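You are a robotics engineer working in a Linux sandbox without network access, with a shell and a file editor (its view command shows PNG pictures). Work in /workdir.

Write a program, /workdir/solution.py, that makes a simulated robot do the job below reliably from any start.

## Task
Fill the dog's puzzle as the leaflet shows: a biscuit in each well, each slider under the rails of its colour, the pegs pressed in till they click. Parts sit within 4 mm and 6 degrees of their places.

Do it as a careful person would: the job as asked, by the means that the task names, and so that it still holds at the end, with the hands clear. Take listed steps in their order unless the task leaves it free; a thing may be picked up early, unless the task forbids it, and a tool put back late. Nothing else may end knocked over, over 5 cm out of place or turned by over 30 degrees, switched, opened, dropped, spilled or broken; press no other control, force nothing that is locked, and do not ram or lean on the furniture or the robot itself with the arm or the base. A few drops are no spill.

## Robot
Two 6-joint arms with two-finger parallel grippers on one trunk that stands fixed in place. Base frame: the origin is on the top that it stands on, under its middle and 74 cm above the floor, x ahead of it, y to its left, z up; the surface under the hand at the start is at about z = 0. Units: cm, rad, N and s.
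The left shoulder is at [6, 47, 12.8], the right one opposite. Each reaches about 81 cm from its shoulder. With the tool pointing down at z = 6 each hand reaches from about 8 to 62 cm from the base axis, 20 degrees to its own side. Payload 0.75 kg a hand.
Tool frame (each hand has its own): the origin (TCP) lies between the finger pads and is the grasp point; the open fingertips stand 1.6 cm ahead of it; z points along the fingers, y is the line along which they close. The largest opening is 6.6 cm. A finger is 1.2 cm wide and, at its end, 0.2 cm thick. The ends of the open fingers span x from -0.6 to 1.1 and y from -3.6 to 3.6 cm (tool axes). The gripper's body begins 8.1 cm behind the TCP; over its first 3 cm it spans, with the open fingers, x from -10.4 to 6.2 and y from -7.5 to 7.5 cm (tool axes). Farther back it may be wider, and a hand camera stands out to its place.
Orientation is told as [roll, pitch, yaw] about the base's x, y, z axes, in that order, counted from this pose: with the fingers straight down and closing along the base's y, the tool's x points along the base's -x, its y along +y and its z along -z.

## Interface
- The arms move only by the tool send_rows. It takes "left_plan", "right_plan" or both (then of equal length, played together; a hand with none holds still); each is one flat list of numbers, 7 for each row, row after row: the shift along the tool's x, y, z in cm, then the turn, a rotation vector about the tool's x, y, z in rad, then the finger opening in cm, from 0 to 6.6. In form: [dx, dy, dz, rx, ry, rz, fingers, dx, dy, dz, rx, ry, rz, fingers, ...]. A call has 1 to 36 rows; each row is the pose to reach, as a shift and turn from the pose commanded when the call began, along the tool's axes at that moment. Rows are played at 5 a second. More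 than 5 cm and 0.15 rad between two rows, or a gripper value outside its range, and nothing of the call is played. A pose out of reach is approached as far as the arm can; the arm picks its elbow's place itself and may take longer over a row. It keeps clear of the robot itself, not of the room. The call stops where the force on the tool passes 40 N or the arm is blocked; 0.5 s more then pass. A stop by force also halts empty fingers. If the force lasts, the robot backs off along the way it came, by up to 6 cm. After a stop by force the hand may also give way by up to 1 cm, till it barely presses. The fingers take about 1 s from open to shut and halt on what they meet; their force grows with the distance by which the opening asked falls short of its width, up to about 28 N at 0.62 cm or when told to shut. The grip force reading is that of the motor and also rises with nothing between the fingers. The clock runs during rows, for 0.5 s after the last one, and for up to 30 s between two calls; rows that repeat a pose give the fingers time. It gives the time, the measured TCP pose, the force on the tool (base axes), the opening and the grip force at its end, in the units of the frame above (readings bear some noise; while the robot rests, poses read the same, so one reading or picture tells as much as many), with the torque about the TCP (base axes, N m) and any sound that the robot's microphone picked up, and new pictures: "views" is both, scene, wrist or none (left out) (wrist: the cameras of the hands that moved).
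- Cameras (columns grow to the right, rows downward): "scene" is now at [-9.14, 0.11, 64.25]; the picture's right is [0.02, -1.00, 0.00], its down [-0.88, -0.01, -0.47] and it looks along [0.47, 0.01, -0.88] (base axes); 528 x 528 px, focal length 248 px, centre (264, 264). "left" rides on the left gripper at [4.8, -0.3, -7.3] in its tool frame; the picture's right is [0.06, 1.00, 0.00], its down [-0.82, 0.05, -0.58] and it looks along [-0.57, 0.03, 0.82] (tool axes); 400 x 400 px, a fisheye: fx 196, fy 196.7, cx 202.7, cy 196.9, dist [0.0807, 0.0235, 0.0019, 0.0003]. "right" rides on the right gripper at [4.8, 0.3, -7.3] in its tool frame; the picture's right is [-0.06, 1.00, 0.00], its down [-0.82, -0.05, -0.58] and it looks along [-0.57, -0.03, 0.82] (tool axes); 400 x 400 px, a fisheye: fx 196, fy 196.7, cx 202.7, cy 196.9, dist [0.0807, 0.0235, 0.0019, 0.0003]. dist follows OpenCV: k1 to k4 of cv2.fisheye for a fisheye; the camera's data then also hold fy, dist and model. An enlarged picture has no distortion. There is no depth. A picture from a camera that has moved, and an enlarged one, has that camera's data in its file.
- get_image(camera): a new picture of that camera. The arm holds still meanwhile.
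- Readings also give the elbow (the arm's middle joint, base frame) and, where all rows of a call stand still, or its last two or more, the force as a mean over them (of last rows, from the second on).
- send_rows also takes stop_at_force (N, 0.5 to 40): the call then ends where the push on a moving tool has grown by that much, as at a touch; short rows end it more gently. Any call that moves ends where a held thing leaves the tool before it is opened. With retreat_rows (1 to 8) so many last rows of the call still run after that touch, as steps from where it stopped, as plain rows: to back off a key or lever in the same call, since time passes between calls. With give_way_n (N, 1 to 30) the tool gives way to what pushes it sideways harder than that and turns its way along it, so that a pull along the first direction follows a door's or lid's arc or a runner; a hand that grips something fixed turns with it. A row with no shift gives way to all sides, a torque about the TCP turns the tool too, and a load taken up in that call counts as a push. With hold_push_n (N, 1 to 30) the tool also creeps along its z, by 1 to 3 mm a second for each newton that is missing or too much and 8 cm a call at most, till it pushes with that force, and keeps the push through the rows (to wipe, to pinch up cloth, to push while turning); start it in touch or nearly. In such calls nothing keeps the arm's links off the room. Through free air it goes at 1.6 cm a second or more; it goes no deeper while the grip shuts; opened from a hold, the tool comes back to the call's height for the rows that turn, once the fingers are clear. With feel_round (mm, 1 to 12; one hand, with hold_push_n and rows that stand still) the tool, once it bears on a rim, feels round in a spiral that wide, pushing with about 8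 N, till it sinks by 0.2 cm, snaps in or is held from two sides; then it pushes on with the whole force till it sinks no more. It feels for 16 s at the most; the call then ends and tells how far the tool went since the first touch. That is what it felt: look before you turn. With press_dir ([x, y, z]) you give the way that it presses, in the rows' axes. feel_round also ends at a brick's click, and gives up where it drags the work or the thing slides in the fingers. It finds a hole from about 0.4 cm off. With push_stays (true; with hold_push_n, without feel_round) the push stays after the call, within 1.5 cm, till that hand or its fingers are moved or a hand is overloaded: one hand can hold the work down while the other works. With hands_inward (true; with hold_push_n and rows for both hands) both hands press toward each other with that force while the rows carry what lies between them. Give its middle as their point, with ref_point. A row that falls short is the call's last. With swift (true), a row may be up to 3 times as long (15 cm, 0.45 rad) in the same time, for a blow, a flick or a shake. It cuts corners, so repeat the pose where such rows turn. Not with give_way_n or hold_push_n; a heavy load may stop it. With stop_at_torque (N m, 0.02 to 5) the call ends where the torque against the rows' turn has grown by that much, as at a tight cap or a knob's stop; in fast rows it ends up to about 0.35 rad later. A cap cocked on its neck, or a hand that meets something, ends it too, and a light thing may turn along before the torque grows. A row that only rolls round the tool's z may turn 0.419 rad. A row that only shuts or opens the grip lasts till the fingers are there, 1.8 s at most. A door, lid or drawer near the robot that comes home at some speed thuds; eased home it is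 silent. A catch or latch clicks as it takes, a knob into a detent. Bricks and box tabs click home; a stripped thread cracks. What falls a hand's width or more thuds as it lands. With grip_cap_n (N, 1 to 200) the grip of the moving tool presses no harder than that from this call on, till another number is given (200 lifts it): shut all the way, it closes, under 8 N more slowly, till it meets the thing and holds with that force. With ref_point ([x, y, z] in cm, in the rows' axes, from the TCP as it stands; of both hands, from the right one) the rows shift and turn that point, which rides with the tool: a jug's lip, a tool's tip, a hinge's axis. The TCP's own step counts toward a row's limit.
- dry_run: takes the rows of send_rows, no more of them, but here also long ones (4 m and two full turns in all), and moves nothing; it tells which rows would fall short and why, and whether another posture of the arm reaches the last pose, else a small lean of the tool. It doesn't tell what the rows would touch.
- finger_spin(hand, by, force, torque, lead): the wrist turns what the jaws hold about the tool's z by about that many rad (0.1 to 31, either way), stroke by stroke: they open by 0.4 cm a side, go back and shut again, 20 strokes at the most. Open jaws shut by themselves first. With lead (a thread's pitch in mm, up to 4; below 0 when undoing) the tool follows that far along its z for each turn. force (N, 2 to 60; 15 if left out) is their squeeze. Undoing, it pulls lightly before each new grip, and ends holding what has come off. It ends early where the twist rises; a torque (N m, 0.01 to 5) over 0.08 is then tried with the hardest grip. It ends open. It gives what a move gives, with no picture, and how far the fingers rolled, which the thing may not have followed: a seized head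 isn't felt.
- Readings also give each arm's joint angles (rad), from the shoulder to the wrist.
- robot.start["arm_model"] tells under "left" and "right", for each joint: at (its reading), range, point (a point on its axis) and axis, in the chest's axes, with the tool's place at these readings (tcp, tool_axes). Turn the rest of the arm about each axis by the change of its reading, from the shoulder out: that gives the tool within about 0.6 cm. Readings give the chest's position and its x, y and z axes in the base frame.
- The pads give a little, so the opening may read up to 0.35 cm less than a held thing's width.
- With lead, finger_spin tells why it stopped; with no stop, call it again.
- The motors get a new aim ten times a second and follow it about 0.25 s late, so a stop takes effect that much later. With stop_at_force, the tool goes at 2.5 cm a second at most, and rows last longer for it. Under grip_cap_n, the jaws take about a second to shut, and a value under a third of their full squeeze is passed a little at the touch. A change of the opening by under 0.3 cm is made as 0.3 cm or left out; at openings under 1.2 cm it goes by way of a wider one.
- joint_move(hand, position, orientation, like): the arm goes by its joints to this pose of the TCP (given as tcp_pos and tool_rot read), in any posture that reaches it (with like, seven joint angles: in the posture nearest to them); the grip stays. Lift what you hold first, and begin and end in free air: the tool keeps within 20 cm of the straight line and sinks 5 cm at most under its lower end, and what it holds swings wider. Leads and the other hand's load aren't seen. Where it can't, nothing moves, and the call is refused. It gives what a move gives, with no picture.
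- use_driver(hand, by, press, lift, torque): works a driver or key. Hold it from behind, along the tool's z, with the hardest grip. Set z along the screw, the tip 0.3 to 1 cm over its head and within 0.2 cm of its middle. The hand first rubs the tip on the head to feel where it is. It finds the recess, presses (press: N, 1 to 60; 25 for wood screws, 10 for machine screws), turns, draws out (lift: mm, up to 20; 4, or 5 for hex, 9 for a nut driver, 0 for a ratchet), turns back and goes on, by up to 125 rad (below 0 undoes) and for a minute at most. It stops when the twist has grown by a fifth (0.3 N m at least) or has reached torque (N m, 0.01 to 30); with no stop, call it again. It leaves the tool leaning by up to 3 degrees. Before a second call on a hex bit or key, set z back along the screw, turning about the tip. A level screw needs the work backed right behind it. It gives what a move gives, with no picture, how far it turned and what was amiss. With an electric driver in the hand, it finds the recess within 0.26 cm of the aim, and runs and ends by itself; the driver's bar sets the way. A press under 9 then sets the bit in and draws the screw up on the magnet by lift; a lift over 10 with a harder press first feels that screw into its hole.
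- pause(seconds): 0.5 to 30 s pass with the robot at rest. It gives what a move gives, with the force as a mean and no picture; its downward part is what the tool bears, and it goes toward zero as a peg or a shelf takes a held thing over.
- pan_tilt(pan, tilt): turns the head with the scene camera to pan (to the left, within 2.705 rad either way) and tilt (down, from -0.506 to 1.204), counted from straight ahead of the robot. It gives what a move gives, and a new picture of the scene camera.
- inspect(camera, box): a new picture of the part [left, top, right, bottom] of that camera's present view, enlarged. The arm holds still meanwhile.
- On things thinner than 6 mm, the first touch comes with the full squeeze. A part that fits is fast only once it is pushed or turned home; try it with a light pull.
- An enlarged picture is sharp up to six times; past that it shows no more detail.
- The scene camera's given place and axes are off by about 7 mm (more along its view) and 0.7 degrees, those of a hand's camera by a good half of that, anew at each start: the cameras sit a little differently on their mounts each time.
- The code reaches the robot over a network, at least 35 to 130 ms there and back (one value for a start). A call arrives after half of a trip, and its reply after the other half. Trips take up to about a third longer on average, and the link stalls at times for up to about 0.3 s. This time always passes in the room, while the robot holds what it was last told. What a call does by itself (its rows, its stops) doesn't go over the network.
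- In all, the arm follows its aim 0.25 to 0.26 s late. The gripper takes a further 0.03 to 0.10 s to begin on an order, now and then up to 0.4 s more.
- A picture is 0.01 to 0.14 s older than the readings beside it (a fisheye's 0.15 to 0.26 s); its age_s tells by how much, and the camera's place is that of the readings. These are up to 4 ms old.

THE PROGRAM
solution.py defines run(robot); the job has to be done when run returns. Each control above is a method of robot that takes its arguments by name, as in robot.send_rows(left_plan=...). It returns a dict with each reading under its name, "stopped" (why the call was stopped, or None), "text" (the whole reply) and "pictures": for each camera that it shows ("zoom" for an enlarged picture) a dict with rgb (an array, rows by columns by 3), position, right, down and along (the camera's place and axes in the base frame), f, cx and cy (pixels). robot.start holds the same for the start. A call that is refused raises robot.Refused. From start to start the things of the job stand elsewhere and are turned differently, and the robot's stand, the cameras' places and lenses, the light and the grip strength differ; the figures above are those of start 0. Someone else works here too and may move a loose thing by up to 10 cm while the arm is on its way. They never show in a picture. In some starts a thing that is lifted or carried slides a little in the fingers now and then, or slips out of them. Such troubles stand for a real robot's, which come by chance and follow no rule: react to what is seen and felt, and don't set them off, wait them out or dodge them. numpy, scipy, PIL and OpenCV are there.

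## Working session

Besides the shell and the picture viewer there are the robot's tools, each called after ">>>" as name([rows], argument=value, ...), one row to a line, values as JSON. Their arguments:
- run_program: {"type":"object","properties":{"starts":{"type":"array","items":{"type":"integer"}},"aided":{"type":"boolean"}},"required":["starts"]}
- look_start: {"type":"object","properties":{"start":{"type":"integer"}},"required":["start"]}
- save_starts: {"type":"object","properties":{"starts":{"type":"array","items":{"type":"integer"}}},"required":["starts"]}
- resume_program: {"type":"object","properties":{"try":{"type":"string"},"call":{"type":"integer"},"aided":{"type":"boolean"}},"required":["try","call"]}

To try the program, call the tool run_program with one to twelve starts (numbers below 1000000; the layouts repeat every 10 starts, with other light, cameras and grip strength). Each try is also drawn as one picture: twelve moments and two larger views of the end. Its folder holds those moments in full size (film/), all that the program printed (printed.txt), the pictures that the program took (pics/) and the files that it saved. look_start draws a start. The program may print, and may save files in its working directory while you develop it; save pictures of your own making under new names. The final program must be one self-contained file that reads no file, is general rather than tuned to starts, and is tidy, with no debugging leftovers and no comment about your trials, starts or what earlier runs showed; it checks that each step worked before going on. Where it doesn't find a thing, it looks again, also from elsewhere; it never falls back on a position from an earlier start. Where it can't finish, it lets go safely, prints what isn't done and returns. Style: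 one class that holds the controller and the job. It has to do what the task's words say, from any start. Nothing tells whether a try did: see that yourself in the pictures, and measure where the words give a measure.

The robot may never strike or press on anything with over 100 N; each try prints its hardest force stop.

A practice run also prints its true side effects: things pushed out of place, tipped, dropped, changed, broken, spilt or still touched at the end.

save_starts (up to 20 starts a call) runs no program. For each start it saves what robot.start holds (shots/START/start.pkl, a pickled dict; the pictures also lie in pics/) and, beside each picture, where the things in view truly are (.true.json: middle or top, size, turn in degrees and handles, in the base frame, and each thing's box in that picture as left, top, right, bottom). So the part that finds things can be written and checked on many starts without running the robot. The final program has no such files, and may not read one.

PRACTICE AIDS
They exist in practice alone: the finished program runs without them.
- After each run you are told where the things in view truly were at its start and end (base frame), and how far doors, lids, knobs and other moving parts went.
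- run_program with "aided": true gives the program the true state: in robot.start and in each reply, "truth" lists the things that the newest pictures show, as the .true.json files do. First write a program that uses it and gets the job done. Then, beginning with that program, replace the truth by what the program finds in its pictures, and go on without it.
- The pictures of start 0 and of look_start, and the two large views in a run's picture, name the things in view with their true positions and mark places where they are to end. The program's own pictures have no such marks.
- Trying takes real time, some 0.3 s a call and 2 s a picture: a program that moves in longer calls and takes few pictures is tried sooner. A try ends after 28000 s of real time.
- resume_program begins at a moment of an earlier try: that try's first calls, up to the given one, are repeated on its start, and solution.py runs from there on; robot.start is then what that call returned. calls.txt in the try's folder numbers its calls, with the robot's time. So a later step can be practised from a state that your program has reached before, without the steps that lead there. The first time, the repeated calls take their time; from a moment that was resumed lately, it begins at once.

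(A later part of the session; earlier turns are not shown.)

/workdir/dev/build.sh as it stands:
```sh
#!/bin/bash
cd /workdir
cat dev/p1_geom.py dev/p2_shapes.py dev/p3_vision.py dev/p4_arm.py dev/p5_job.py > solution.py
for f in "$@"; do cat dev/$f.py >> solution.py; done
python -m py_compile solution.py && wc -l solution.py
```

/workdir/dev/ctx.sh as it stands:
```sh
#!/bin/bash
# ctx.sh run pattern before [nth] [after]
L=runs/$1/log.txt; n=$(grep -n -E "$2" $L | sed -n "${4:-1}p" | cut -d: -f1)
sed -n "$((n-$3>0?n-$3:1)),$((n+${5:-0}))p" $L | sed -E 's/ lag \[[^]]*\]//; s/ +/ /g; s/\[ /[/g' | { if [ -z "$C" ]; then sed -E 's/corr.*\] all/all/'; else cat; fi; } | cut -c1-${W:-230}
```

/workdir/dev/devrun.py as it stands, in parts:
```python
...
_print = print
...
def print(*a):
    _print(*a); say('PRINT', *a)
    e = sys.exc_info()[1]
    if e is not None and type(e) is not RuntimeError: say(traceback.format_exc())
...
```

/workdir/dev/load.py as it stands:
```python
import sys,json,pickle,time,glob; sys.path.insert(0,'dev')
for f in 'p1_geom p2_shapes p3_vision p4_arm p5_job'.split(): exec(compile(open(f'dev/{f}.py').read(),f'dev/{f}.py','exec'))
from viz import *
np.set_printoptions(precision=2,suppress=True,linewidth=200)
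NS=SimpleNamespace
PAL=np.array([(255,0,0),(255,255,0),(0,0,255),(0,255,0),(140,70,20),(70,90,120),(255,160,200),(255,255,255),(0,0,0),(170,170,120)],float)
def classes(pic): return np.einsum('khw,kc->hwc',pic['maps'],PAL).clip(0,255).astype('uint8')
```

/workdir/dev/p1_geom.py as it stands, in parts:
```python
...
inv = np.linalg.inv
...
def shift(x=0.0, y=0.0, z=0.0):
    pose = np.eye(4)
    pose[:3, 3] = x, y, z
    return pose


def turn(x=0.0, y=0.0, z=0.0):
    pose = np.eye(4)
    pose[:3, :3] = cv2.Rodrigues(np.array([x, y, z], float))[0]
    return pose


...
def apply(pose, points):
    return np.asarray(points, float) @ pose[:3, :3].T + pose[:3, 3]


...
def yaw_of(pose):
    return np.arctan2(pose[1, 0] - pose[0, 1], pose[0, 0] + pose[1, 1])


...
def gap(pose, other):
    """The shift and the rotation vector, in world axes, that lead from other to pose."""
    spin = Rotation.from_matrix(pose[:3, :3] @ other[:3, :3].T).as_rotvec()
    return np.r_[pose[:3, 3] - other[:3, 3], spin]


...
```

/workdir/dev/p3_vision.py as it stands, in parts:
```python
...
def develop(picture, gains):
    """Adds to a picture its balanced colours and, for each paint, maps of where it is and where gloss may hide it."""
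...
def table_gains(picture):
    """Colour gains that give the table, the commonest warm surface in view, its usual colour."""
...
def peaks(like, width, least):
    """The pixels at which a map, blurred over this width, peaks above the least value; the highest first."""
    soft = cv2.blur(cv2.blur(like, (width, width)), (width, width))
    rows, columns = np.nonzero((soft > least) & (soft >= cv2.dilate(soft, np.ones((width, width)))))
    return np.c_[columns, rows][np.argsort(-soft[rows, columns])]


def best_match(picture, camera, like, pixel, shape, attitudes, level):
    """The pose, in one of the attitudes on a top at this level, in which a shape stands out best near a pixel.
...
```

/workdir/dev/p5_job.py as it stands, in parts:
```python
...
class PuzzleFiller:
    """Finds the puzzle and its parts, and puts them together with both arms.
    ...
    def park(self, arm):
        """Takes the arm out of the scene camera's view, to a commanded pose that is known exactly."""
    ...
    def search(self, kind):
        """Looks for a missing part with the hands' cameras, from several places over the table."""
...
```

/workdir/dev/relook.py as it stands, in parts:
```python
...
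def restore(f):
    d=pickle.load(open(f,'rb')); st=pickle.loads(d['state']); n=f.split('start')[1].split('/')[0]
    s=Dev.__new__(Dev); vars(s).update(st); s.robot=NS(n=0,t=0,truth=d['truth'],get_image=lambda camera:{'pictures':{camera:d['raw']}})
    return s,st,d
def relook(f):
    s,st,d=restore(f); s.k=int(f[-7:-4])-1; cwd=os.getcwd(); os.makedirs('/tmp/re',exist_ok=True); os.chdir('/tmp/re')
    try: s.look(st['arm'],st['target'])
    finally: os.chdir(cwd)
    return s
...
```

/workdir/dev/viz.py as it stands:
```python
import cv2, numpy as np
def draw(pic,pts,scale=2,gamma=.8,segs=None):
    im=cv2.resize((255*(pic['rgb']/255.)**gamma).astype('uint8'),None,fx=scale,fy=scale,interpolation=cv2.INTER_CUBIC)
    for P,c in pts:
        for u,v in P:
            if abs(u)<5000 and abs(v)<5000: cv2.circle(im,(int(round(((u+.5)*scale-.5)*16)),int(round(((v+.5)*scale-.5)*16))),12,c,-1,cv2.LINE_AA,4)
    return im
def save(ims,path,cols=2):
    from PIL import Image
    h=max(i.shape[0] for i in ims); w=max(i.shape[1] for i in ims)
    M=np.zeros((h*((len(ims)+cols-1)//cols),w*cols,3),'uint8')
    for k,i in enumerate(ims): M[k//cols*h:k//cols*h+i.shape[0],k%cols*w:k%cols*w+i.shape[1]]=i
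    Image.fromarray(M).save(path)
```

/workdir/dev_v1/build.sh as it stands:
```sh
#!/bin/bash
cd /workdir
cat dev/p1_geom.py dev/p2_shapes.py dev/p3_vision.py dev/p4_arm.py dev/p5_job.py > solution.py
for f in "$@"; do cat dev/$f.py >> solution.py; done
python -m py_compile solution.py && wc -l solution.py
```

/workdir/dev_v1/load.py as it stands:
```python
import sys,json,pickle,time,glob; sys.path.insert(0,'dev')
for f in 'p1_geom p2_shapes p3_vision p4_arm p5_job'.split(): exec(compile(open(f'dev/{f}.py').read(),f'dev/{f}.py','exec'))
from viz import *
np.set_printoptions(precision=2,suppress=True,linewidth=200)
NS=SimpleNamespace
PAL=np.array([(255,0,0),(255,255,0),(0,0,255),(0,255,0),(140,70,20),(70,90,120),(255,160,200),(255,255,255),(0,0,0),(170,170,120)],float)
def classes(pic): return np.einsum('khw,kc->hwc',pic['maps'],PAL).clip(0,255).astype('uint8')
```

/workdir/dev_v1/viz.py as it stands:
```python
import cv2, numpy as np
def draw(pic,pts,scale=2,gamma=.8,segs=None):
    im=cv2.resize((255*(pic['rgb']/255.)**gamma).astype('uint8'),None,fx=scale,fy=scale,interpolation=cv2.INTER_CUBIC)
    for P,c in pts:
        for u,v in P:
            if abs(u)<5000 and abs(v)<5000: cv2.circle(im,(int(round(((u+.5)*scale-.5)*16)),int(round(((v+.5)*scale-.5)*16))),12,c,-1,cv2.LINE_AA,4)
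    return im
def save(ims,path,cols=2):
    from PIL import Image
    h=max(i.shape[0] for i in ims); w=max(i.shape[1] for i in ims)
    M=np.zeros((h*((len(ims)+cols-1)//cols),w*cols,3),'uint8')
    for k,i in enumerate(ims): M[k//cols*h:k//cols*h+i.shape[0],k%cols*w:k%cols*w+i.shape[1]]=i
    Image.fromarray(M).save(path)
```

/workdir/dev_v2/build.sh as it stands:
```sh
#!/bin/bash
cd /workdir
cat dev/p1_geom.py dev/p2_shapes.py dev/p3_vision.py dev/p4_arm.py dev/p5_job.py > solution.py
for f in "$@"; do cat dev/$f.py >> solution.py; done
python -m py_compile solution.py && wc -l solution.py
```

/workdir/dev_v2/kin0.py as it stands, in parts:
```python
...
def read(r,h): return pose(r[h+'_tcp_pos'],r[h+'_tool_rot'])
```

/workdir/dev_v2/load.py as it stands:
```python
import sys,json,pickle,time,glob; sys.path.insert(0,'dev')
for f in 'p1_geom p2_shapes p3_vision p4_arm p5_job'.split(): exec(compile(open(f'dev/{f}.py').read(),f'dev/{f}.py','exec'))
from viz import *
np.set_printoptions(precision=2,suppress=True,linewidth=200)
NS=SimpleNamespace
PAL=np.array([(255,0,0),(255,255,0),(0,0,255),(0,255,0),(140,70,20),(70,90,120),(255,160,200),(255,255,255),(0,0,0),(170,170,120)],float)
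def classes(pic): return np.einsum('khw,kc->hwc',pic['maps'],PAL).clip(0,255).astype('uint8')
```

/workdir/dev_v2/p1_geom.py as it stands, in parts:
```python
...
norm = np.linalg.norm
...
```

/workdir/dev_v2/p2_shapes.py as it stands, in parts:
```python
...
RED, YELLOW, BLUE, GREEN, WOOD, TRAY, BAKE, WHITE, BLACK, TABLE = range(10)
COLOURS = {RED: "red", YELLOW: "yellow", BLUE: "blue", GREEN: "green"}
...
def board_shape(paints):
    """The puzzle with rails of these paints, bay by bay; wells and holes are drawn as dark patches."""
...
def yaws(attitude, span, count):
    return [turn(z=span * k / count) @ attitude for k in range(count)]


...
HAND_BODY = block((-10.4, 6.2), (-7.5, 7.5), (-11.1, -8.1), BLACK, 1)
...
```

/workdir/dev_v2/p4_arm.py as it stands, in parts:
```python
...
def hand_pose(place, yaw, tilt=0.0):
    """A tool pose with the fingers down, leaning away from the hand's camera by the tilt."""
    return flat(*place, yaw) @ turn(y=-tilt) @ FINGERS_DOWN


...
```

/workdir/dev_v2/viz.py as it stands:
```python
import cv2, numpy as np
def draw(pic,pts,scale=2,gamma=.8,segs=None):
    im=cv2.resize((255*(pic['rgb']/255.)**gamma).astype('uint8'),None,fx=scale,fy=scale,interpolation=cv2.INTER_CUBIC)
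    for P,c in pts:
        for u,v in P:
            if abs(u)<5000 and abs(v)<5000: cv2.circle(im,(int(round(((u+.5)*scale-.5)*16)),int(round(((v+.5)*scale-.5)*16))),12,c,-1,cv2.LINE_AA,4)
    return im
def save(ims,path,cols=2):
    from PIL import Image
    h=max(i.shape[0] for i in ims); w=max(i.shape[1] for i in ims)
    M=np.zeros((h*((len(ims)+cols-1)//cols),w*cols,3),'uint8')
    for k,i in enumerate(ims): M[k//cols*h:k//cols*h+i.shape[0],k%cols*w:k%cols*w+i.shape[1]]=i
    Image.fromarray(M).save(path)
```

```bash
cd /workdir; C=1 dev/ctx.sh 016_start3 "doesn't show" 8 1 12; echo; C=1 dev/ctx.sh 016_start3 "didn't get" 14 1 14
```

```text
 move #1 l to off [-0.09 -0.08 0.58] [-0.2 -1.4 0.1] F [4. -1. 2.]
 move #3 r to off [-0.14 -0.1 0.45] [0.6 -1.3 -0.2] F [3. 1. 2.]
survey 1 #7 board [15.07 -4.13] 2.8 wall 60.75 seated 0 b 0.50 [-1.2 -26.7 0.9] | b 0.48 [-1.3 -31.7 0.9] | b 0.47 [-1. -21.7 0.9] | b 0.47 [-0.9 -16.8 0.9] | s0 0.91 [-0.1 25.7 0.9] | s1 0.85 [0.2 35.2 0.9] | s2 0.85 [8.9 25.3 0.
 grip [6.6] -> 6.6 0.0
 move #9 r to [13.16 -36.55 20. ] off [0.03 0.15 0.13] [0.2 -0.2 -0.1] F [1. -0. 2.]
 move #11 r to [0. -14. 16.] off [-0.1 -0.25 -0.12] [-0.2 0.2 -0.1] F [-0. -1. 1.]
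look 2 #12 right corr [-1.06 0.24 0.34] [1.5 -1.5 1.4] all 0.52/466 brd 0.42
PRINT Trouble: the right camera doesn't show the puzzle
 move #13 r to [12.51 -36.28 24.28] off [0.07 -0.12 -0.14] [-0.4 0.4 -0.1] F [0. 1. -2.]
survey 3 #17 board [14.93 -1.5 ] 2.8 wall 60.75 seated 0 b 0.48 [-1. -24.4 0.9] | b 0.47 [-1.3 -34.3 0.9] | b 0.47 [-1.1 -29.3 0.9] | b 0.45 [-0.9 -19.4 0.9] | s0 0.90 [-0.1 23. 0.9] | s1 0.84 [0.2 32.6 0.9] | s2 0.84 [8.9 22.7 0.
 grip [6.6] -> 6.6 0.1
 move #19 r to [13.18 -39.19 20. ] off [-0.17 0.18 0.15] [0.1 -0. 0.1] F [1. -1. 2.]
 move #21 r to [0. -14. 16.] off [0.04 -0.21 -0.35] [-0.4 0.2 0.2] F [-1. -4. -1.]
look 4 #22 right corr [-1.08 0.23 0.37] [2.3 -1. 1.3] all 0.82/412 brd 0.82
 move #23 r to [0. -6. 10.] off [0.06 0.02 -0.22] [-0.2 -0. 0.3] F [-2. -5. -0.]
look 5 #24 right corr [-0.16 -0.07 -0.17] [-0.1 -0.2 0.1] all 0.75/462 brd 0.75
 move #25 r to [-0.92 -19.27 10. ] off [0.01 0.07 -0.13] [0. 0. -0.2] F [1. 4. -0.]
look 6 #26 right corr [-0.08 -0.12 0.07] [0.1 -0.1 0.1] all 0.77/373 brd 0.78 | biscuit 0.95 at [-0.89 -19.36 0.87] yaw -86.4 lean [-0.3 -0.5] | est-true [-0.02 -0.19 -0.09] z [0.9, 2.2] tyaw -87 tilt 0
== pick biscuit t=35.9 #26 tilt 0.00 z-axis [0. 0. -1.] y-axis [-0.11 0.99 0. ] open 2.16 room 1.94
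 move #27 r to [-0.54 -19.35 5.09] off [0.04 -0.14 0.09] [-0. -0.2 -0.2] F [-0. 1. 3.]

 settle 4 left [-0.06 -0.02 -0. ] [0.1 0.4 0.3]
 move #78 r to [4.02 -3.24 3.44] off [-0.01 0.11 -0. ] [0.3 0.2 0.1] F [1. 2. 2.] load [3.99 -3.48 1.24] w 1.13
 grip [1.61] -> 1.63 0.1
 move #80 r to [4.05 -3.13 7.77] off [-0.03 -0.18 -0.43] [-0.5 0. 0.2] F [-0. -1. -3.]
look 20 #81 right corr [0.05 -0.03 -0.01] [-0. 0.2 -0.1] all 0.81/358 brd 0.81 | biscuit 0.78 at [3.97 -3.47 0.52] yaw 0.4 lean [-0.1 -0.5] | est-true [-0.01 0.06 -0.24] z [0.7, 2.0] tyaw 0 tilt 0
 move #82 r to [-1.21 -34.32 10. ] off [0.07 -0.21 -0.2 ] [-0.4 0.1 -0.3] F [2. 2. 1.]
look 21 #83 right corr [-0. -0.13 -0.02] [-0.1 0.1 -0.1] all 0.74/96 brd 0.80 | biscuit 0.92 at [-1.18 -34.14 0.8 ] yaw 83.4 lean [-0.1 -0.5] | est-true [0.11 -0.27 -0.16] z [0.9, 2.2] tyaw 83 tilt 0
== pick biscuit t=130.5 #83 tilt 0.00 z-axis [0. -0. -1.] y-axis [0.07 1. 0. ] open 2.16 room 3.63
 move #84 r to [-0.83 -34.18 5.02] off [-0.07 0.09 4. ] [0.5 -0.2 2. ] F [-0. 2. 2.]
look 22 #85 right corr [-0.03 -0.03 0.14] [0.4 -0.2 -0.1] all 0.63/31 brd 0.89 | biscuit 0.95 at [-1.14 -34.13 0.88] yaw 83.2 lean [-0.5 -0.3] | est-true [0.14 -0.25 -0.08] z [0.9, 2.2] tyaw 83 tilt 0
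 settle 6 left [0.6 0.54 -3.23] [0.1 -0.1 -1.2]
 move #92 r to [-0.81 -34.16 3.1 ] off [-0.35 -0.31 3.37] [-0. -0.1 0.9] F [-1. -0. 3.]
 settle 6 left [0.54 0.46 -3.19] [0.3 -0. -1.1]
 grip [0. 6.] -> 0.0 0.0
PRINT Trouble: the fingers didn't get the biscuit
 grip [0.5] -> 0.6 0.0
 move #101 r to [13.13 -39.42 24.1 ] off [0.48 0.72 3.56] [-0.2 1. 1.6] F [-3. -1. -3.]
survey 23 #105 board [14.93 -1.5 ] 2.8 wall 60.75 seated 3 b 0.49 [-1.3 -34.3 0.9] | s0 0.91 [-0.1 23. 0.9] | s1 0.85 [0.2 32.6 0.9] | s2 0.84 [8.9 22.7 0.9] | s3 0.86 [9.2 32.3 0.9] | p 0.78 [6.9 -22.9 0.9] | p 0.76 [6.7 -31. 0.9
 move #106 r to [-1.26 -34.33 10. ] off [0.03 -0.18 -0.53] [-0.2 0.1 -1.6] F [1. 1. 2.]
look 24 #107 right corr [0.03 -0.01 -0.12] [-0.3 0.1 0. ] all 0.73/97 brd 0.80 | biscuit 0.87 at [-1.19 -34.16 0.82] yaw 83.0 lean [-0.3 -0.4] | est-true [0.09 -0.29 -0.14] z [0.9, 2.2] tyaw 83 tilt 0
== pick biscuit t=161.1 #107 tilt 0.00 z-axis [0. -0. -1.] y-axis [0.07 1. -0. ] open 2.16 room 3.62
 move #108 r to [-0.85 -34.21 5.04] off [0.24 -0.37 3.65] [0.1 -0.3 6.6] F [1. 0. 1.]
look 25 #109 right corr [-0. 0. 0.11] [0.3 -0.1 -0.1] all 0.61/39 brd 0.82 | biscuit 0.92 at [-1.17 -34.13 0.88] yaw 83.0 lean [-0.6 -0.1] | est-true [0.11 -0.26 -0.08] z [0.9, 2.2] tyaw 83 tilt 0
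 settle 6 left [0.69 0.54 -3.31] [-0.2 -0.5 -7.2]
 move #116 r to [-0.84 -34.17 3.1 ] off [-0.19 -0.19 3.52] [0.3 -0.4 7.3] F [-0. 1. 3.]
 settle 6 left [0.47 0.68 -3.26] [-0.2 -0.4 -7.3]
 grip [0. 6.] -> 0.0 19.8
PRINT Trouble: the fingers didn't get the biscuit
 grip [0.5] -> 0.6 0.0
```

```bash
cd /workdir; python - <<'E'
import pickle
c=pickle.load(open('runs/016_start3/calls.pkl','rb'))
for i in (83,85,91):
    n,k,r=c[i]; print(i+1,n,{a:b for a,b in r.items() if a!='text' and not a.startswith('left')}); print(r['text'][:1500]); print()
for v in ('view001','view003'):
    d=pickle.load(open(f'runs/016_start3/{v}.pkl','rb'))
    print([ (t['name'],t['centre'],t['yaw']) for t in d['truth'] if 'dog' in t['name']])
E
python - <<'E'
import pickle
s=pickle.load(open('/workdir/shots/3/start.pkl','rb'))
print(s['arm_model']['right'])
E
```

```text
84 send_rows {'stopped': None, 't': 133.7, 'right_tcp_pos': [16.1, -35.47, 8.87], 'right_tool_rot': [-0.017, 0.031, -0.058], 'right_wrist_force': [-0.4, 2.1, 2.2], 'right_wrist_torque': [-0.08, 0.07, -0.04], 'right_opening': 2.36, 'right_gripper_force': 0.1, 'right_joint angles': [0.833, -0.574, 0.0, 2.573, 0.016, 1.18, 0.883], 'right_elbow': [-1.59, -55.41, 41.21], 'right hand out of reach, approached as far as the arm can': "row 12 (row 12: the arm would meet the robot's body; short by 2.0 cm and 0.035 rad)", "right joints allow a turn about the tool's z of": [2.094, -3.84], 'chest position': [0.01, 0.01, 12.79], 'chest axes': [[1.0, 0.0, 0.0], [0.0, 1.0, 0.0], [0.0, 0.0, 1.0]], 'head pan, tilt': [-0.033, 1.201]}
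t: 133.7
left_tcp_pos: [30.01, 40.04, 23.64]
left_tool_rot: [-0.004, 0.012, -0.277]
left_wrist_force: [0.3, -0.1, 1.0]
left_wrist_torque: [-0.03, -0.01, -0.01]
left_opening: 6.6
left_gripper_force: 0.1
left_joint angles: [0.279, -0.351, 0.0, 1.902, 0.003, 1.604, 0.002]
left_elbow: [1.39, 48.3, 43.01]
right_tcp_pos: [16.1, -35.47, 8.87]
right_tool_rot: [-0.017, 0.031, -0.058]
right_wrist_force: [-0.4, 2.1, 2.2]
right_wrist_torque: [-0.08, 0.07, -0.04]
right_opening: 2.36
right_gripper_force: 0.1
right_joint angles: [0.833, -0.574, 0.0, 2.573, 0.016, 1.18, 0.883]
right_elbow: [-1.59, -55.41, 41.21]
right hand out of reach, approached as far as the arm can: row 12 (row 12: the arm would meet the robot's body; short by 2.0 cm and 0.035 rad)
right joints allow a turn about the tool's z of: [2.094, -3.84]
chest position: [0.01, 0.01, 12.79]
chest axes: [[1.0, 0.0, 0.0], [0.0, 1.0, 0.0], [0.0, 0.0, 1.0]]
head pan, tilt: [-0.033, 1.201]

86 send_rows {'stopped': None, 't': 134.9, 'right_tcp_pos': [15.58, -36.09, 8.1], 'right_tool_rot': [-0.04, 0.035, -0.071], 'right_wrist_force': [3.7, 2.0, 1.2], 'right_wrist_torque': [-0.07, 0.13, -0.03], 'right_opening': 2.06, 'right_gripper_force': 0.0, 'right_joint angles': [0.845, -0.578, 0.0, 2.602, 0.005, 1.171, 0.913], 'right_elbow': [-1.63, -55.47, 41.2], "right joints allow a turn about the tool's z of": [2.094, -3.84], 'chest position': [0.01, 0.01, 12.79], 'chest axes': [[1.0, 0.0, 0.0], [0.0, 1.0, 0.0], [0.0, 0.0, 1.0]], 'head pan, tilt': [-0.033, 1.201]}
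t: 134.9
left_tcp_pos: [30.01, 40.04, 23.64]
left_tool_rot: [-0.004, 0.012, -0.277]
left_wrist_force: [-0.9, 0.8, -0.1]
left_wrist_torque: [-0.02, 0.02, 0.01]
left_opening: 6.6
left_gripper_force: 0.0
left_joint angles: [0.279, -0.351, 0.0, 1.902, 0.003, 1.604, 0.002]
left_elbow: [1.39, 48.3, 43.01]
right_tcp_pos: [15.58, -36.09, 8.1]
right_tool_rot: [-0.04, 0.035, -0.071]
right_wrist_force: [3.7, 2.0, 1.2]
right_wrist_torque: [-0.07, 0.13, -0.03]
right_opening: 2.06
right_gripper_force: 0.0
right_joint angles: [0.845, -0.578, 0.0, 2.602, 0.005, 1.171, 0.913]
right_elbow: [-1.63, -55.47, 41.2]
right joints allow a turn about the tool's z of: [2.094, -3.84]
chest position: [0.01, 0.01, 12.79]
chest axes: [[1.0, 0.0, 0.0], [0.0, 1.0, 0.0], [0.0, 0.0, 1.0]]
head pan, tilt: [-0.033, 1.201]

92 send_rows {'stopped': None, 't': 142.1, 'right_tcp_pos': [15.91, -35.85, 6.17], 'right_tool_rot': [-0.038, 0.024, -0.084], 'right_wrist_force': [-1.0, -0.2, 3.4], 'right_wrist_torque': [-0.09, 0.06, 0.02], 'right_opening': 2.06, 'right_gripper_force': 0.0, 'right_joint angles': [0.848, -0.522, 0.0, 2.642, -0.003, 1.066, 0.932], 'right_elbow': [-0.5, -54.3, 41.8], "right joints allow a turn about the tool's z of": [2.094, -4.014], 'chest position': [0.01, 0.01, 12.79], 'chest axes': [[1.0, 0.0, 0.0], [0.0, 1.0, 0.0], [0.0, 0.0, 1.0]], 'head pan, tilt': [-0.033, 1.201]}
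t: 142.1
left_tcp_pos: [30.01, 40.04, 23.64]
left_tool_rot: [-0.003, 0.014, -0.277]
left_wrist_force: [-0.2, -0.4, -0.7]
left_wrist_torque: [0.01, 0.0, 0.0]
left_opening: 6.6
left_gripper_force: 0.1
left_joint angles: [0.279, -0.351, 0.0, 1.902, 0.003, 1.604, 0.002]
left_elbow: [1.51, 48.3, 43.0]
right_tcp_pos: [15.91, -35.85, 6.17]
right_tool_rot: [-0.038, 0.024, -0.084]
right_wrist_force: [-1.0, -0.2, 3.4]
right_wrist_torque: [-0.09, 0.06, 0.02]
right_opening: 2.06
right_gripper_force: 0.0
right_joint angles: [0.848, -0.522, 0.0, 2.642, -0.003, 1.066, 0.932]
right_elbow: [-0.5, -54.3, 41.8]
right joints allow a turn about the tool's z of: [2.094, -4.014]
chest position: [0.01, 0.01, 12.79]
chest axes: [[1.0, 0.0, 0.0], [0.0, 1.0, 0.0], [0.0, 0.0, 1.0]]
head pan, tilt: [-0.033, 1.201]

[('dog puzzle board', [15.8, -1.0, 1.7], -88.0)]
[('dog puzzle board', [15.8, -1.0, 1.7], -88.0)]
{'at': [0.52866, -0.25796, 0.0, 1.67726, 0.0007, 1.73224, 0.52814], 'range': [[-3.05433, 3.05433], [-1.81514, 1.22173], [0.0, 0.0], [0.03491, 3.10669], [-3.05433, 3.05433], [-1.8326, 2.19911], [-3.05433, 3.05433]], 'point': [[6.0, -47.0, -4.8], [6.0, -47.0, 0.0], [6.0, -47.0, 0.0], [4.36, -47.96, 30.53], [21.44, -37.98, 33.55], [29.97, -33.0, 35.06], [29.88, -33.04, 24.58]], 'axis': [[0.0, 0.0, 1.0], [-0.5044, 0.8635, 0.0], [0.0, 0.0, 0.0], [-0.5044, 0.8635, 0.0], [0.8536, 0.4986, 0.1509], [-0.5045, 0.8634, 0.0007], [-0.0089, -0.0044, -1.0]], 'slides': [False, False, False, False, False, False, False], 'tcp': [29.8, -33.08, 15.08], 'tool_axes': [[-1.0, 0.0002, 0.0081], [0.0002, 1.0, -0.0044], [-0.0081, -0.0044, -1.0]]}
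```

```bash
cd /workdir; cat dev/xres.py dev/x3.py dev/relook.py; cat > dev/x4.py <<'E'


def run(robot):
    s = PuzzleFiller(robot)
    out = []
    arm = s.arms[1]
    s.park(arm)
    r = robot.dry_run(right_plan=[0, 0, 0, 0, 0, 0, 6.6])
    _print(r['text']); _print(list(r))
    def dry(arm, poses):
        plan = np.ravel([[*gap(inv(arm.aim) @ pose, np.eye(4)), 2.0] for pose in poses]).tolist()
        try: r = robot.dry_run(**{arm.side + '_plan': plan})
        except robot.Refused as e: return str(e)
        return r['text']
    _print(dry(arm, [hand_pose((16, -35.4, 12), -0.06), hand_pose((16, -35.4, 3), -0.06)]))
    for arm in s.arms:
        s.park(arm)
        base = arm.chain.points[0, :2]
        for az in ((0.0, 0.8, 1.5, 2.0) if arm.sign < 0 else (0.8,)):
            az *= -arm.sign
            for dy in (0, -0.8, -1.57, 0.8, 1.57, 2.6):
                for tilt in (0, 0.35, -0.35):
                    for z in (2.0, 5.0, 10.0):
                        if z != 2.0 and (tilt or az not in (0.8, -0.8)): continue
                        rs = np.r_[30, np.arange(28, 8, -1.0)]
                        poses = [hand_pose((*(base + r * np.array([np.cos(az), np.sin(az)])), z), az + dy, tilt) for r in rs]
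                        out.append((arm.side, az, dy, tilt, z, poses, dry(arm, [shift(z=10) @ poses[0]] + poses)))
    arm = s.arms[1]
    for y in (0, -10, -20, -30):
        for yaw in (1.57, 0.8, 2.3):
            for z in (2.0, 12):
                poses = [hand_pose((x, y, z), yaw) for x in np.arange(16, -14, -1.0)]
                out.append((arm.side, 'x', y, yaw, z, poses, dry(arm, [shift(z=10) @ poses[0]] + poses)))
    pickle.dump(out, open('dry.pkl', 'wb'))
E
dev/build.sh devrun x4
```

```text
def revive(robot, path, start):
    spy = Spy(robot); s = Dev.__new__(Dev); st = pickle.loads(pickle.load(open(path, 'rb'))['state'])
    vars(s).update(dict(stops=0, view=None), **st); s.robot = spy; s.k = 500
    s.scene = pickle.load(open(f'/workdir/shots/{start}/start.pkl', 'rb'))['pictures']['scene']
    for p in s.parts: p.sure = getattr(p, 'sure', bool(p.bay))
    s.note(robot.start)
    return s
def run(robot):
    s = revive(robot, '/workdir/runs/014_start9/look061.pkl', 9); arm = s.arms[1]; bay = s.bays[0]
    s.look(arm)
    goal = shift(0.2, 0.1) @ s.holding(arm, bay, HOLE_Y, CHANNEL_FLOOR + 0.25)
    s.settle(arm, goal, 0.06); s.look(arm)
    down = arm.aim[:3, :3].T @ [0, 0, -1]
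    say('aim-read before', gap(arm.aim, arm.read))
    before = arm.read
    r = s.robot.send_rows(right_plan=[0, 0, 0, 0, 0, 0, 0] * 3, hold_push_n=8, feel_round=4, press_dir=down.tolist())
    say(r['text']); s.note(r); say('moved', gap(arm.read, before)); s.look(arm)
    before = arm.read
    r = s.robot.send_rows(right_plan=[0, 0, 0, 0, 0, 0, 0] * 3); s.note(r); say('moved', gap(arm.read, before), s.F(arm)); s.look(arm)
exec(open('dev/load.py').read())
import io,os,builtins
src=open('dev/devrun.py').read().replace("open('log.txt', 'w', buffering=1)","sys.stdout"); exec(src); print=builtins.print
def restore(f):
    d=pickle.load(open(f,'rb')); st=pickle.loads(d['state']); n=f.split('start')[1].split('/')[0]
    s=Dev.__new__(Dev); vars(s).update(st); s.robot=NS(n=0,t=0,truth=d['truth'],get_image=lambda camera:{'pictures':{camera:d['raw']}})
    return s,st,d
def relook(f):
    s,st,d=restore(f); s.k=int(f[-7:-4])-1; cwd=os.getcwd(); os.makedirs('/tmp/re',exist_ok=True); os.chdir('/tmp/re')
    try: s.look(st['arm'],st['target'])
    finally: os.chdir(cwd)
    return s
if __name__=='__main__':
    for k in sys.argv[2:]: relook(f'runs/{sys.argv[1]}/look{int(k):03d}.pkl')
1478 solution.py
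```

>>> run_program(starts=[3], aided=true)

```text
start 3: the program ran to its end; ended at 17 s after 144 calls; force stops 0; side effects: none; picture: runs/017_start3/film.png
truly, at the start (base frame, cm): dog puzzle board middle [15.8, -1.0, 1.7], turned -88.0 degrees; bone biscuit middle [15.6, -20.2, 1.6], turned 5.0 degrees; red slider middle [15.0, 21.9, 2.4], turned -90.0 degrees; bone biscuit middle [15.6, -25.1, 1.6], turned -5.0 degrees; yellow slider middle [15.0, 31.5, 2.4], turned -90.0 degrees; bone biscuit middle [15.6, -30.0, 1.6], turned 5.0 degrees; blue slider middle [24.0, 21.9, 2.4], turned -90.0 degrees; bone biscuit middle [15.7, -34.9, 1.6], turned -5.0 degrees; green slider middle [24.0, 31.5, 2.4], turned -90.0 degrees; locking peg middle [23.4, -23.4, 3.5], turned -90.0 degrees; locking peg middle [23.4, -31.4, 3.5], turned -90.0 degrees; locking peg middle [29.9, -23.4, 3.5], turned -90.0 degrees; locking peg middle [29.9, -31.4, 3.5], turned -90.0 degrees; leaflet middle [45.2, -37.5, 13.3], turned -90.0 degrees; biscuit board middle [22.4, -27.4, 1.1], turned -90.0 degrees; slider board middle [19.5, 26.7, 0.5], turned -90.0 degrees
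truly, at the end (base frame, cm): dog puzzle board middle [15.8, -1.0, 1.7], turned -88.0 degrees; bone biscuit middle [15.6, -20.2, 1.6], turned 5.0 degrees; red slider middle [15.0, 21.9, 2.4], turned -90.0 degrees; bone biscuit middle [15.6, -25.1, 1.6], turned -5.0 degrees; yellow slider middle [15.0, 31.5, 2.4], turned -90.0 degrees; bone biscuit middle [15.6, -30.0, 1.6], turned 5.0 degrees; blue slider middle [24.0, 21.9, 2.4], turned -90.0 degrees; bone biscuit middle [15.7, -34.9, 1.6], turned -5.0 degrees; green slider middle [24.0, 31.5, 2.4], turned -90.0 degrees; locking peg middle [23.4, -23.4, 3.5], turned -90.0 degrees; locking peg middle [23.4, -31.4, 3.5], turned -90.0 degrees; locking peg middle [29.9, -23.4, 3.5], turned -90.0 degrees; locking peg middle [29.9, -31.4, 3.5], turned -90.0 degrees; leaflet middle [45.2, -37.5, 13.3], turned -90.0 degrees; biscuit board middle [22.4, -27.4, 1.1], turned -90.0 degrees; slider board middle [19.5, 26.7, 0.5], turned -90.0 degrees
every row is in reach
['stopped', 'text', 'every row is in reach', 'truth', 'pictures']
right hand would fall short: row 2 (row 2: the arm would meet the robot's body; short by 6.5 cm and 0.0 rad; no clear posture reaches the last pose from here; it does with the tool turned by [-0.524, 0.035, 0.0] rad about the base axes)
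```

```bash
cd /workdir; cat > /tmp/d.py <<'E'
exec(open('dev/load.py').read())
import re
D=pickle.load(open('runs/017_start3/dry.pkl','rb'))
print(D[0][-1]); print(D[-1][-1])
for side,az,dy,tilt,z,poses,text in D:
    m=re.search(r'rows? (\d+)',text)
    if not m: print(side,az,dy,tilt,z,'ok'); continue
    k=int(m.group(1))-2
    why=re.search(r'row \d+: ([^;]*)',text).group(1)
    p=poses[max(k,0)]
    base=np.array([6,-47 if side=='right' else 47])
    pts=apply(p,HAND_BODY.marks[:,:3]); 
    print(side,az,dy,tilt,z,'first',k,p[:3,3].round(1),'r',round(norm(p[:2,3]-base),1),'box',norm(pts[:,:2]-base,axis=1).min().round(1),why[-22:])
E
python /tmp/d.py | cut -c1-200
```

```text
left hand would fall short: row 18, 19, 20, 21, 22 (row 18: the arm would meet the robot's body; short by 0.8 cm and 0.0 rad; no clear posture reaches the last pose from here)
every row is in reach
left -0.8 0 0 2.0 first 16 [15.1 37.7  2. ] r 13.0 box 6.8  meet the robot's body
left -0.8 0 0 5.0 first 17 [14.4 38.4  5. ] r 12.0 box 5.8  meet the robot's body
left -0.8 0 0 10.0 first 18 [13.7 39.1 10. ] r 11.0 box 4.8  meet the robot's body
left -0.8 0 0.35 2.0 first 9 [19.9 32.7  2. ] r 20.0 box 10.4  meet the robot's body
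left -0.8 0 -0.35 2.0 first 18 [13.7 39.1  2. ] r 11.0 box 8.0  meet the robot's body
left -0.8 -0.8 0 2.0 first 13 [17.2 35.5  2. ] r 16.0 box 6.3  meet the robot's body
left -0.8 -0.8 0 5.0 first 14 [16.5 36.2  5. ] r 15.0 box 5.4  meet the robot's body
left -0.8 -0.8 0 10.0 first 16 [15.1 37.7 10. ] r 13.0 box 3.4  meet the robot's body
left -0.8 -0.8 0.35 2.0 first 11 [18.6 34.1  2. ] r 18.0 box 6.2  meet the robot's body
left -0.8 -0.8 -0.35 2.0 first 15 [15.8 37.   2. ] r 14.0 box 7.3  meet the robot's body
left -0.8 -1.57 0 2.0 first 12 [17.9 34.8  2. ] r 17.0 box 9.5  meet the robot's body
left -0.8 -1.57 0 5.0 first 12 [17.9 34.8  5. ] r 17.0 box 9.5  meet the robot's body
left -0.8 -1.57 0 10.0 first 15 [15.8 37.  10. ] r 14.0 box 6.5  meet the robot's body
left -0.8 -1.57 0.35 2.0 first 12 [17.9 34.8  2. ] r 17.0 box 9.5  meet the robot's body
left -0.8 -1.57 -0.35 2.0 first 12 [17.9 34.8  2. ] r 17.0 box 9.5  meet the robot's body
left -0.8 0.8 0 2.0 first 12 [17.9 34.8  2. ] r 17.0 box 7.3  meet the robot's body
left -0.8 0.8 0 5.0 first 13 [17.2 35.5  5. ] r 16.0 box 6.3  meet the robot's body
left -0.8 0.8 0 10.0 first 15 [15.8 37.  10. ] r 14.0 box 4.4  meet the robot's body
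left -0.8 0.8 0.35 2.0 first 10 [19.2 33.4  2. ] r 19.0 box 7.2  meet the robot's body
left -0.8 0.8 -0.35 2.0 first 14 [16.5 36.2  2. ] r 15.0 box 8.3  meet the robot's body
left -0.8 1.57 0 2.0 first 12 [17.9 34.8  2. ] r 17.0 box 9.5  meet the robot's body
left -0.8 1.57 0 5.0 first 13 [17.2 35.5  5. ] r 16.0 box 8.5  meet the robot's body
left -0.8 1.57 0 10.0 first 15 [15.8 37.  10. ] r 14.0 box 6.5  meet the robot's body
left -0.8 1.57 0.35 2.0 first 12 [17.9 34.8  2. ] r 17.0 box 9.5  meet the robot's body
left -0.8 1.57 -0.35 2.0 first 11 [18.6 34.1  2. ] r 18.0 box 10.5  meet the robot's body
left -0.8 2.6 0 2.0 first 14 [16.5 36.2  2. ] r 15.0 box 2.5  meet the robot's body
left -0.8 2.6 0 5.0 first 15 [15.8 37.   5. ] r 14.0 box 1.6  meet the robot's body
left -0.8 2.6 0 10.0 first 17 [14.4 38.4 10. ] r 12.0 box 0.2  meet the robot's body
left -0.8 2.6 0.35 2.0 first 16 [15.1 37.7  2. ] r 13.0 box 4.1  meet the robot's body
left -0.8 2.6 -0.35 2.0 first 7 [21.3 31.2  2. ] r 22.0 box 6.7  meet the robot's body
right 0.0 0 0 2.0 first 16 [ 19. -47.   2.] r 13.0 box 6.8  meet the robot's body
right 0.0 0 0.35 2.0 first 10 [ 25. -47.   2.] r 19.0 box 9.4  meet the robot's body
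right 0.0 0 -0.35 2.0 first 18 [ 17. -47.   2.] r 11.0 box 8.0  meet the robot's body
right 0.0 -0.8 0 2.0 first 12 [ 23. -47.   2.] r 17.0 box 7.4  meet the robot's body
right 0.0 -0.8 0.35 2.0 first 11 [ 24. -47.   2.] r 18.0 box 6.2  meet the robot's body
right 0.0 -0.8 -0.35 2.0 first 14 [ 21. -47.   2.] r 15.0 box 8.3  meet the robot's body
right 0.0 -1.57 0 2.0 first 13 [ 22. -47.   2.] r 16.0 box 8.5  meet the robot's body
right 0.0 -1.57 0.35 2.0 first 12 [ 23. -47.   2.] r 17.0 box 9.5  meet the robot's body
right 0.0 -1.57 -0.35 2.0 first 11 [ 24. -47.   2.] r 18.0 box 10.5  meet the robot's body
right 0.0 0.8 0 2.0 first 13 [ 22. -47.   2.] r 16.0 box 6.4  meet the robot's body
right 0.0 0.8 0.35 2.0 first 11 [ 24. -47.   2.] r 18.0 box 6.2  meet the robot's body
right 0.0 0.8 -0.35 2.0 first 14 [ 21. -47.   2.] r 15.0 box 8.3  meet the robot's body
right 0.0 1.57 0 2.0 first 13 [ 22. -47.   2.] r 16.0 box 8.5  meet the robot's body
right 0.0 1.57 0.35 2.0 first 11 [ 24. -47.   2.] r 18.0 box 10.5  meet the robot's body
right 0.0 1.57 -0.35 2.0 first 12 [ 23. -47.   2.] r 17.0 box 9.5  meet the robot's body
right 0.0 2.6 0 2.0 first 13 [ 22. -47.   2.] r 16.0 box 3.4  meet the robot's body
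right 0.0 2.6 0.35 2.0 first 15 [ 20. -47.   2.] r 14.0 box 5.0  meet the robot's body
right 0.0 2.6 -0.35 2.0 first 7 [ 28. -47.   2.] r 22.0 box 6.7  meet the robot's body
right 0.8 0 0 2.0 first 16 [ 15.1 -37.7   2. ] r 13.0 box 6.8  meet the robot's body
right 0.8 0 0 5.0 first 17 [ 14.4 -38.4   5. ] r 12.0 box 5.8  meet the robot's body
right 0.8 0 0 10.0 first 18 [ 13.7 -39.1  10. ] r 11.0 box 4.8  meet the robot's body
right 0.8 0 0.35 2.0 first 9 [ 19.9 -32.6   2. ] r 20.0 box 10.4  meet the robot's body
right 0.8 0 -0.35 2.0 first 18 [ 13.7 -39.1   2. ] r 11.0 box 8.0  meet the robot's body
right 0.8 -0.8 0 2.0 first 12 [ 17.9 -34.8   2. ] r 17.0 box 7.4  meet the robot's body
right 0.8 -0.8 0 5.0 first 13 [ 17.2 -35.5   5. ] r 16.0 box 6.4  meet the robot's body
right 0.8 -0.8 0 10.0 first 15 [ 15.8 -36.9  10. ] r 14.0 box 4.4  meet the robot's body
right 0.8 -0.8 0.35 2.0 first 10 [ 19.2 -33.4   2. ] r 19.0 box 7.2  meet the robot's body
right 0.8 -0.8 -0.35 2.0 first 14 [ 16.5 -36.2   2. ] r 15.0 box 8.3  meet the robot's body
right 0.8 -1.57 0 2.0 first 12 [ 17.9 -34.8   2. ] r 17.0 box 9.5  meet the robot's body
right 0.8 -1.57 0 5.0 first 12 [ 17.9 -34.8   5. ] r 17.0 box 9.5  meet the robot's body
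right 0.8 -1.57 0 10.0 first 15 [ 15.8 -36.9  10. ] r 14.0 box 6.5  meet the robot's body
right 0.8 -1.57 0.35 2.0 first 12 [ 17.9 -34.8   2. ] r 17.0 box 9.5  meet the robot's body
right 0.8 -1.57 -0.35 2.0 first 11 [ 18.6 -34.1   2. ] r 18.0 box 10.5  meet the robot's body
right 0.8 0.8 0 2.0 first 13 [ 17.2 -35.5   2. ] r 16.0 box 6.4  meet the robot's body
right 0.8 0.8 0 5.0 first 14 [ 16.5 -36.2   5. ] r 15.0 box 5.4  meet the robot's body
right 0.8 0.8 0 10.0 first 16 [ 15.1 -37.7  10. ] r 13.0 box 3.4  meet the robot's body
right 0.8 0.8 0.35 2.0 first 11 [ 18.6 -34.1   2. ] r 18.0 box 6.2  meet the robot's body
right 0.8 0.8 -0.35 2.0 first 15 [ 15.8 -36.9   2. ] r 14.0 box 7.3  meet the robot's body
right 0.8 1.57 0 2.0 first 12 [ 17.9 -34.8   2. ] r 17.0 box 9.5  meet the robot's body
right 0.8 1.57 0 5.0 first 13 [ 17.2 -35.5   5. ] r 16.0 box 8.5  meet the robot's body
right 0.8 1.57 0 10.0 first 15 [ 15.8 -36.9  10. ] r 14.0 box 6.5  meet the robot's body
right 0.8 1.57 0.35 2.0 first 12 [ 17.9 -34.8   2. ] r 17.0 box 9.5  meet the robot's body
right 0.8 1.57 -0.35 2.0 first 12 [ 17.9 -34.8   2. ] r 17.0 box 9.5  meet the robot's body
right 0.8 2.6 0 2.0 first 13 [ 17.2 -35.5   2. ] r 16.0 box 3.4  meet the robot's body
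right 0.8 2.6 0 5.0 first 14 [ 16.5 -36.2   5. ] r 15.0 box 2.5  meet the robot's body
right 0.8 2.6 0 10.0 first 16 [ 15.1 -37.7  10. ] r 13.0 box 0.8  meet the robot's body
right 0.8 2.6 0.35 2.0 first 15 [ 15.8 -36.9   2. ] r 14.0 box 5.0  meet the robot's body
right 0.8 2.6 -0.35 2.0 first 8 [ 20.6 -31.9   2. ] r 21.0 box 5.7  meet the robot's body
right 1.5 0 0 2.0 first 16 [  6.9 -34.    2. ] r 13.0 box 6.8  meet the robot's body
right 1.5 0 0.35 2.0 first 10 [  7.4 -28.    2. ] r 19.0 box 9.4  meet the robot's body
right 1.5 0 -0.35 2.0 first 18 [  6.8 -36.    2. ] r 11.0 box 8.0  meet the robot's body
right 1.5 -0.8 0 2.0 first 14 [  7.1 -32.    2. ] r 15.0 box 5.4  meet the robot's body
right 1.5 -0.8 0.35 2.0 first 12 [  7.2 -30.    2. ] r 17.0 box 5.3  meet the robot's body
right 1.5 -0.8 -0.35 2.0 first 15 [  7. -33.   2.] r 14.0 box 7.3  meet the robot's body
right 1.5 -1.57 0 2.0 first 13 [  7.1 -31.    2. ] r 16.0 box 8.5  meet the robot's body
right 1.5 -1.57 0.35 2.0 first 11 [  7.3 -29.    2. ] r 18.0 box 10.5  meet the robot's body
right 1.5 -1.57 -0.35 2.0 first 12 [  7.2 -30.    2. ] r 17.0 box 9.5  meet the robot's body
right 1.5 0.8 0 2.0 first 13 [  7.1 -31.    2. ] r 16.0 box 6.4  meet the robot's body
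right 1.5 0.8 0.35 2.0 first 11 [  7.3 -29.    2. ] r 18.0 box 6.2  meet the robot's body
right 1.5 0.8 -0.35 2.0 first 14 [  7.1 -32.    2. ] r 15.0 box 8.3  meet the robot's body
right 1.5 1.57 0 2.0 first 13 [  7.1 -31.    2. ] r 16.0 box 8.5  meet the robot's body
right 1.5 1.57 0.35 2.0 first 12 [  7.2 -30.    2. ] r 17.0 box 9.5  meet the robot's body
right 1.5 1.57 -0.35 2.0 first 11 [  7.3 -29.    2. ] r 18.0 box 10.5  meet the robot's body
right 1.5 2.6 0 2.0 first -1 [  8.1 -17.1   2. ] r 30.0 box 17.3 (1 is at the shoulder)
right 1.5 2.6 0.35 2.0 first -1 [  8.1 -17.1   2. ] r 30.0 box 20.5 (1 is at the shoulder)
right 1.5 2.6 -0.35 2.0 first -1 [  8.1 -17.1   2. ] r 30.0 box 14.7 (1 is at the shoulder)
right 2.0 0 0 2.0 first 17 [  1.  -36.1   2. ] r 12.0 box 5.8  meet the robot's body
right 2.0 0 0.35 2.0 first 10 [ -1.9 -29.7   2. ] r 19.0 box 9.4  meet the robot's body
right 2.0 0 -0.35 2.0 first 18 [  1.4 -37.    2. ] r 11.0 box 8.0  meet the robot's body
right 2.0 -0.8 0 2.0 first 12 [ -1.1 -31.5   2. ] r 17.0 box 7.3  meet the robot's body
right 2.0 -0.8 0.35 2.0 first 10 [ -1.9 -29.7   2. ] r 19.0 box 7.2  meet the robot's body
right 2.0 -0.8 -0.35 2.0 first 14 [ -0.2 -33.4   2. ] r 15.0 box 8.3  meet the robot's body
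right 2.0 -1.57 0 2.0 first 12 [ -1.1 -31.5   2. ] r 17.0 box 9.5  meet the robot's body
right 2.0 -1.57 0.35 2.0 first 12 [ -1.1 -31.5   2. ] r 17.0 box 9.5  meet the robot's body
right 2.0 -1.57 -0.35 2.0 first 12 [ -1.1 -31.5   2. ] r 17.0 box 9.5  meet the robot's body
right 2.0 0.8 0 2.0 first 12 [ -1.1 -31.5   2. ] r 17.0 box 7.3  meet the robot's body
right 2.0 0.8 0.35 2.0 first 10 [ -1.9 -29.7   2. ] r 19.0 box 7.2  meet the robot's body
right 2.0 0.8 -0.35 2.0 first 14 [ -0.2 -33.4   2. ] r 15.0 box 8.2  meet the robot's body
right 2.0 1.57 0 2.0 first -1 [ -6.5 -19.7   2. ] r 30.0 box 22.5 (1 is at the shoulder)
right 2.0 1.57 0.35 2.0 first -1 [ -6.5 -19.7   2. ] r 30.0 box 22.5 (1 is at the shoulder)
right 2.0 1.57 -0.35 2.0 first -1 [ -6.5 -19.7   2. ] r 30.0 box 22.5 (1 is at the shoulder)
right 2.0 2.6 0 2.0 first -1 [ -6.5 -19.7   2. ] r 30.0 box 17.3 (1 is at the shoulder)
right 2.0 2.6 0.35 2.0 first -1 [ -6.5 -19.7   2. ] r 30.0 box 20.5 (1 is at the shoulder)
right 2.0 2.6 -0.35 2.0 first -1 [ -6.5 -19.7   2. ] r 30.0 box 14.7 (1 is at the shoulder)
right x 0 1.57 2.0 first 6 [10.  0.  2.] r 47.2 box 40.8  meet the robot's body
right x 0 1.57 12 first 11 [ 5.  0. 12.] r 47.0 box 40.8  meet the robot's body
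right x 0 0.8 2.0 first 7 [9. 0. 2.] r 47.1 box 37.5  meet the robot's body
right x 0 0.8 12 first 12 [ 4.  0. 12.] r 47.0 box 37.3  meet the robot's body
right x 0 2.3 2.0 first 7 [9. 0. 2.] r 47.1 box 37.4  meet the robot's body
right x 0 2.3 12 first 12 [ 4.  0. 12.] r 47.0 box 37.5  meet the robot's body
right x -10 1.57 2.0 first 13 [  3. -10.   2.] r 37.1 box 30.8  meet the robot's body
right x -10 1.57 12 first 17 [ -1. -10.  12.] r 37.7 box 30.8  meet the robot's body
right x -10 0.8 2.0 first 12 [  4. -10.   2.] r 37.1 box 27.3  meet the robot's body
right x -10 0.8 12 first 25 [ -9. -10.  12.] r 39.9 box 30.7  meet the robot's body
right x -10 2.3 2.0 first 9 [  7. -10.   2.] r 37.0 box 27.4  meet the robot's body
right x -10 2.3 12 first 12 [  4. -10.  12.] r 37.1 box 27.6  meet the robot's body
right x -20 1.57 2.0 ok
right x -20 1.57 12 ok
right x -20 0.8 2.0 ok
right x -20 0.8 12 ok
right x -20 2.3 2.0 ok
right x -20 2.3 12 ok
right x -30 1.57 2.0 ok
right x -30 1.57 12 ok
right x -30 0.8 2.0 first 13 [  3. -30.   2.] r 17.3 box 7.6  meet the robot's body
right x -30 0.8 12 ok
right x -30 2.3 2.0 first 9 [  7. -30.   2.] r 17.0 box 7.4  meet the robot's body
right x -30 2.3 12 ok
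```

```bash
cd /workdir; cat dev/load.py; python - <<'E'
import json,glob
for n in range(10):
    T=json.load(open(glob.glob(f'shots/{n}/pics/*scene*.true.json')[0]))
    T=T if isinstance(T,list) else T.get('things',T)
    print(n,[(t['name'][:7],t['centre'][:2],t['yaw']) for t in T if 'board' in t['name'] or 'leaf' in t['name']])
E
cat > /tmp/b.py <<'E'
exec(open('dev/relook.py').read().split("if __name__")[0])
s,st,d=restore('runs/016_start3/view001.pkl')
pic=develop(d['raw'],table_gains(d['raw']))
camera=s.scene_camera; maps=pic['maps']
like = maps[[WOOD, *COLOURS]].sum(0)
wood = peaks(like, 181, 0.2); print(wood)
sc,pose = best_match(pic, camera, like, wood[0], board_shape([]), yaws(turn(z=-np.pi / 2), np.pi, 60), 0); print(sc,pose[:3,3],yaw_of(pose))
x0=wood[0][0]-400
im=np.vstack([pic['rgb'][:,x0:x0+800],np.uint8(np.dstack([like]*3)*255)[:,x0:x0+800]])
cv2.imwrite('/tmp/a.png',im[...,::-1])
E
python /tmp/b.py
```

```text
import sys,json,pickle,time,glob; sys.path.insert(0,'dev')
for f in 'p1_geom p2_shapes p3_vision p4_arm p5_job'.split(): exec(compile(open(f'dev/{f}.py').read(),f'dev/{f}.py','exec'))
from viz import *
np.set_printoptions(precision=2,suppress=True,linewidth=200)
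NS=SimpleNamespace
PAL=np.array([(255,0,0),(255,255,0),(0,0,255),(0,255,0),(140,70,20),(70,90,120),(255,160,200),(255,255,255),(0,0,0),(170,170,120)],float)
def classes(pic): return np.einsum('khw,kc->hwc',pic['maps'],PAL).clip(0,255).astype('uint8')
0 [('dog puz', [20.5, -0.9], -84.0), ('slider ', [24.5, 26.7], -90.0), ('leaflet', [49.4, -38.9], -89.0), ('biscuit', [26.2, -27.7], -94.0)]
1 [('dog puz', [20.7, 0.8], -85.0), ('biscuit', [25.9, -26.9], -90.0), ('leaflet', [51.1, -39.6], -93.0), ('slider ', [24.5, 26.7], -90.0)]
2 [('dog puz', [25.5, 0.5], -96.0), ('biscuit', [26.0, -27.9], -97.0), ('slider ', [24.5, 26.7], -90.0), ('leaflet', [52.8, -39.2], -88.0)]
3 [('dog puz', [15.8, -1.0], -88.0), ('leaflet', [45.2, -37.5], -90.0), ('biscuit', [22.4, -27.4], -90.0), ('slider ', [19.5, 26.7], -90.0)]
4 [('dog puz', [25.3, -0.1], -95.0), ('slider ', [24.5, 26.7], -90.0), ('biscuit', [27.2, -28.1], -96.0), ('leaflet', [52.9, -39.1], -97.0)]
5 [('dog puz', [20.0, 0.3], -88.0), ('leaflet', [55.4, -39.1], -87.0), ('biscuit', [27.2, -28.1], -95.0), ('slider ', [23.5, 27.3], -97.0)]
6 [('dog puz', [20.2, -0.2], -81.0), ('leaflet', [55.8, -39.5], -88.0), ('slider ', [24.5, 26.7], -90.0), ('biscuit', [26.7, -28.2], -98.0)]
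7 [('dog puz', [25.2, 1.7], -90.0), ('biscuit', [26.8, -26.7], -95.0), ('leaflet', [51.4, -39.6], -93.0), ('slider ', [24.5, 26.7], -90.0)]
8 [('dog puz', [21.5, 0.3], -96.0), ('leaflet', [51.8, -37.9], -84.0), ('biscuit', [25.6, -27.5], -87.0), ('slider ', [23.9, 27.3], -94.0)]
9 [('dog puz', [22.7, -5.4], -94.0), ('leaflet', [53.4, -42.6], -93.0), ('slider ', [24.5, 21.7], -90.0), ('biscuit', [26.7, -32.2], -90.0)]
[[ 786  320]
 [1236   74]]
0.35088467597961426 [15.41 -4.21  0.  ] 0.05235987755982974
```

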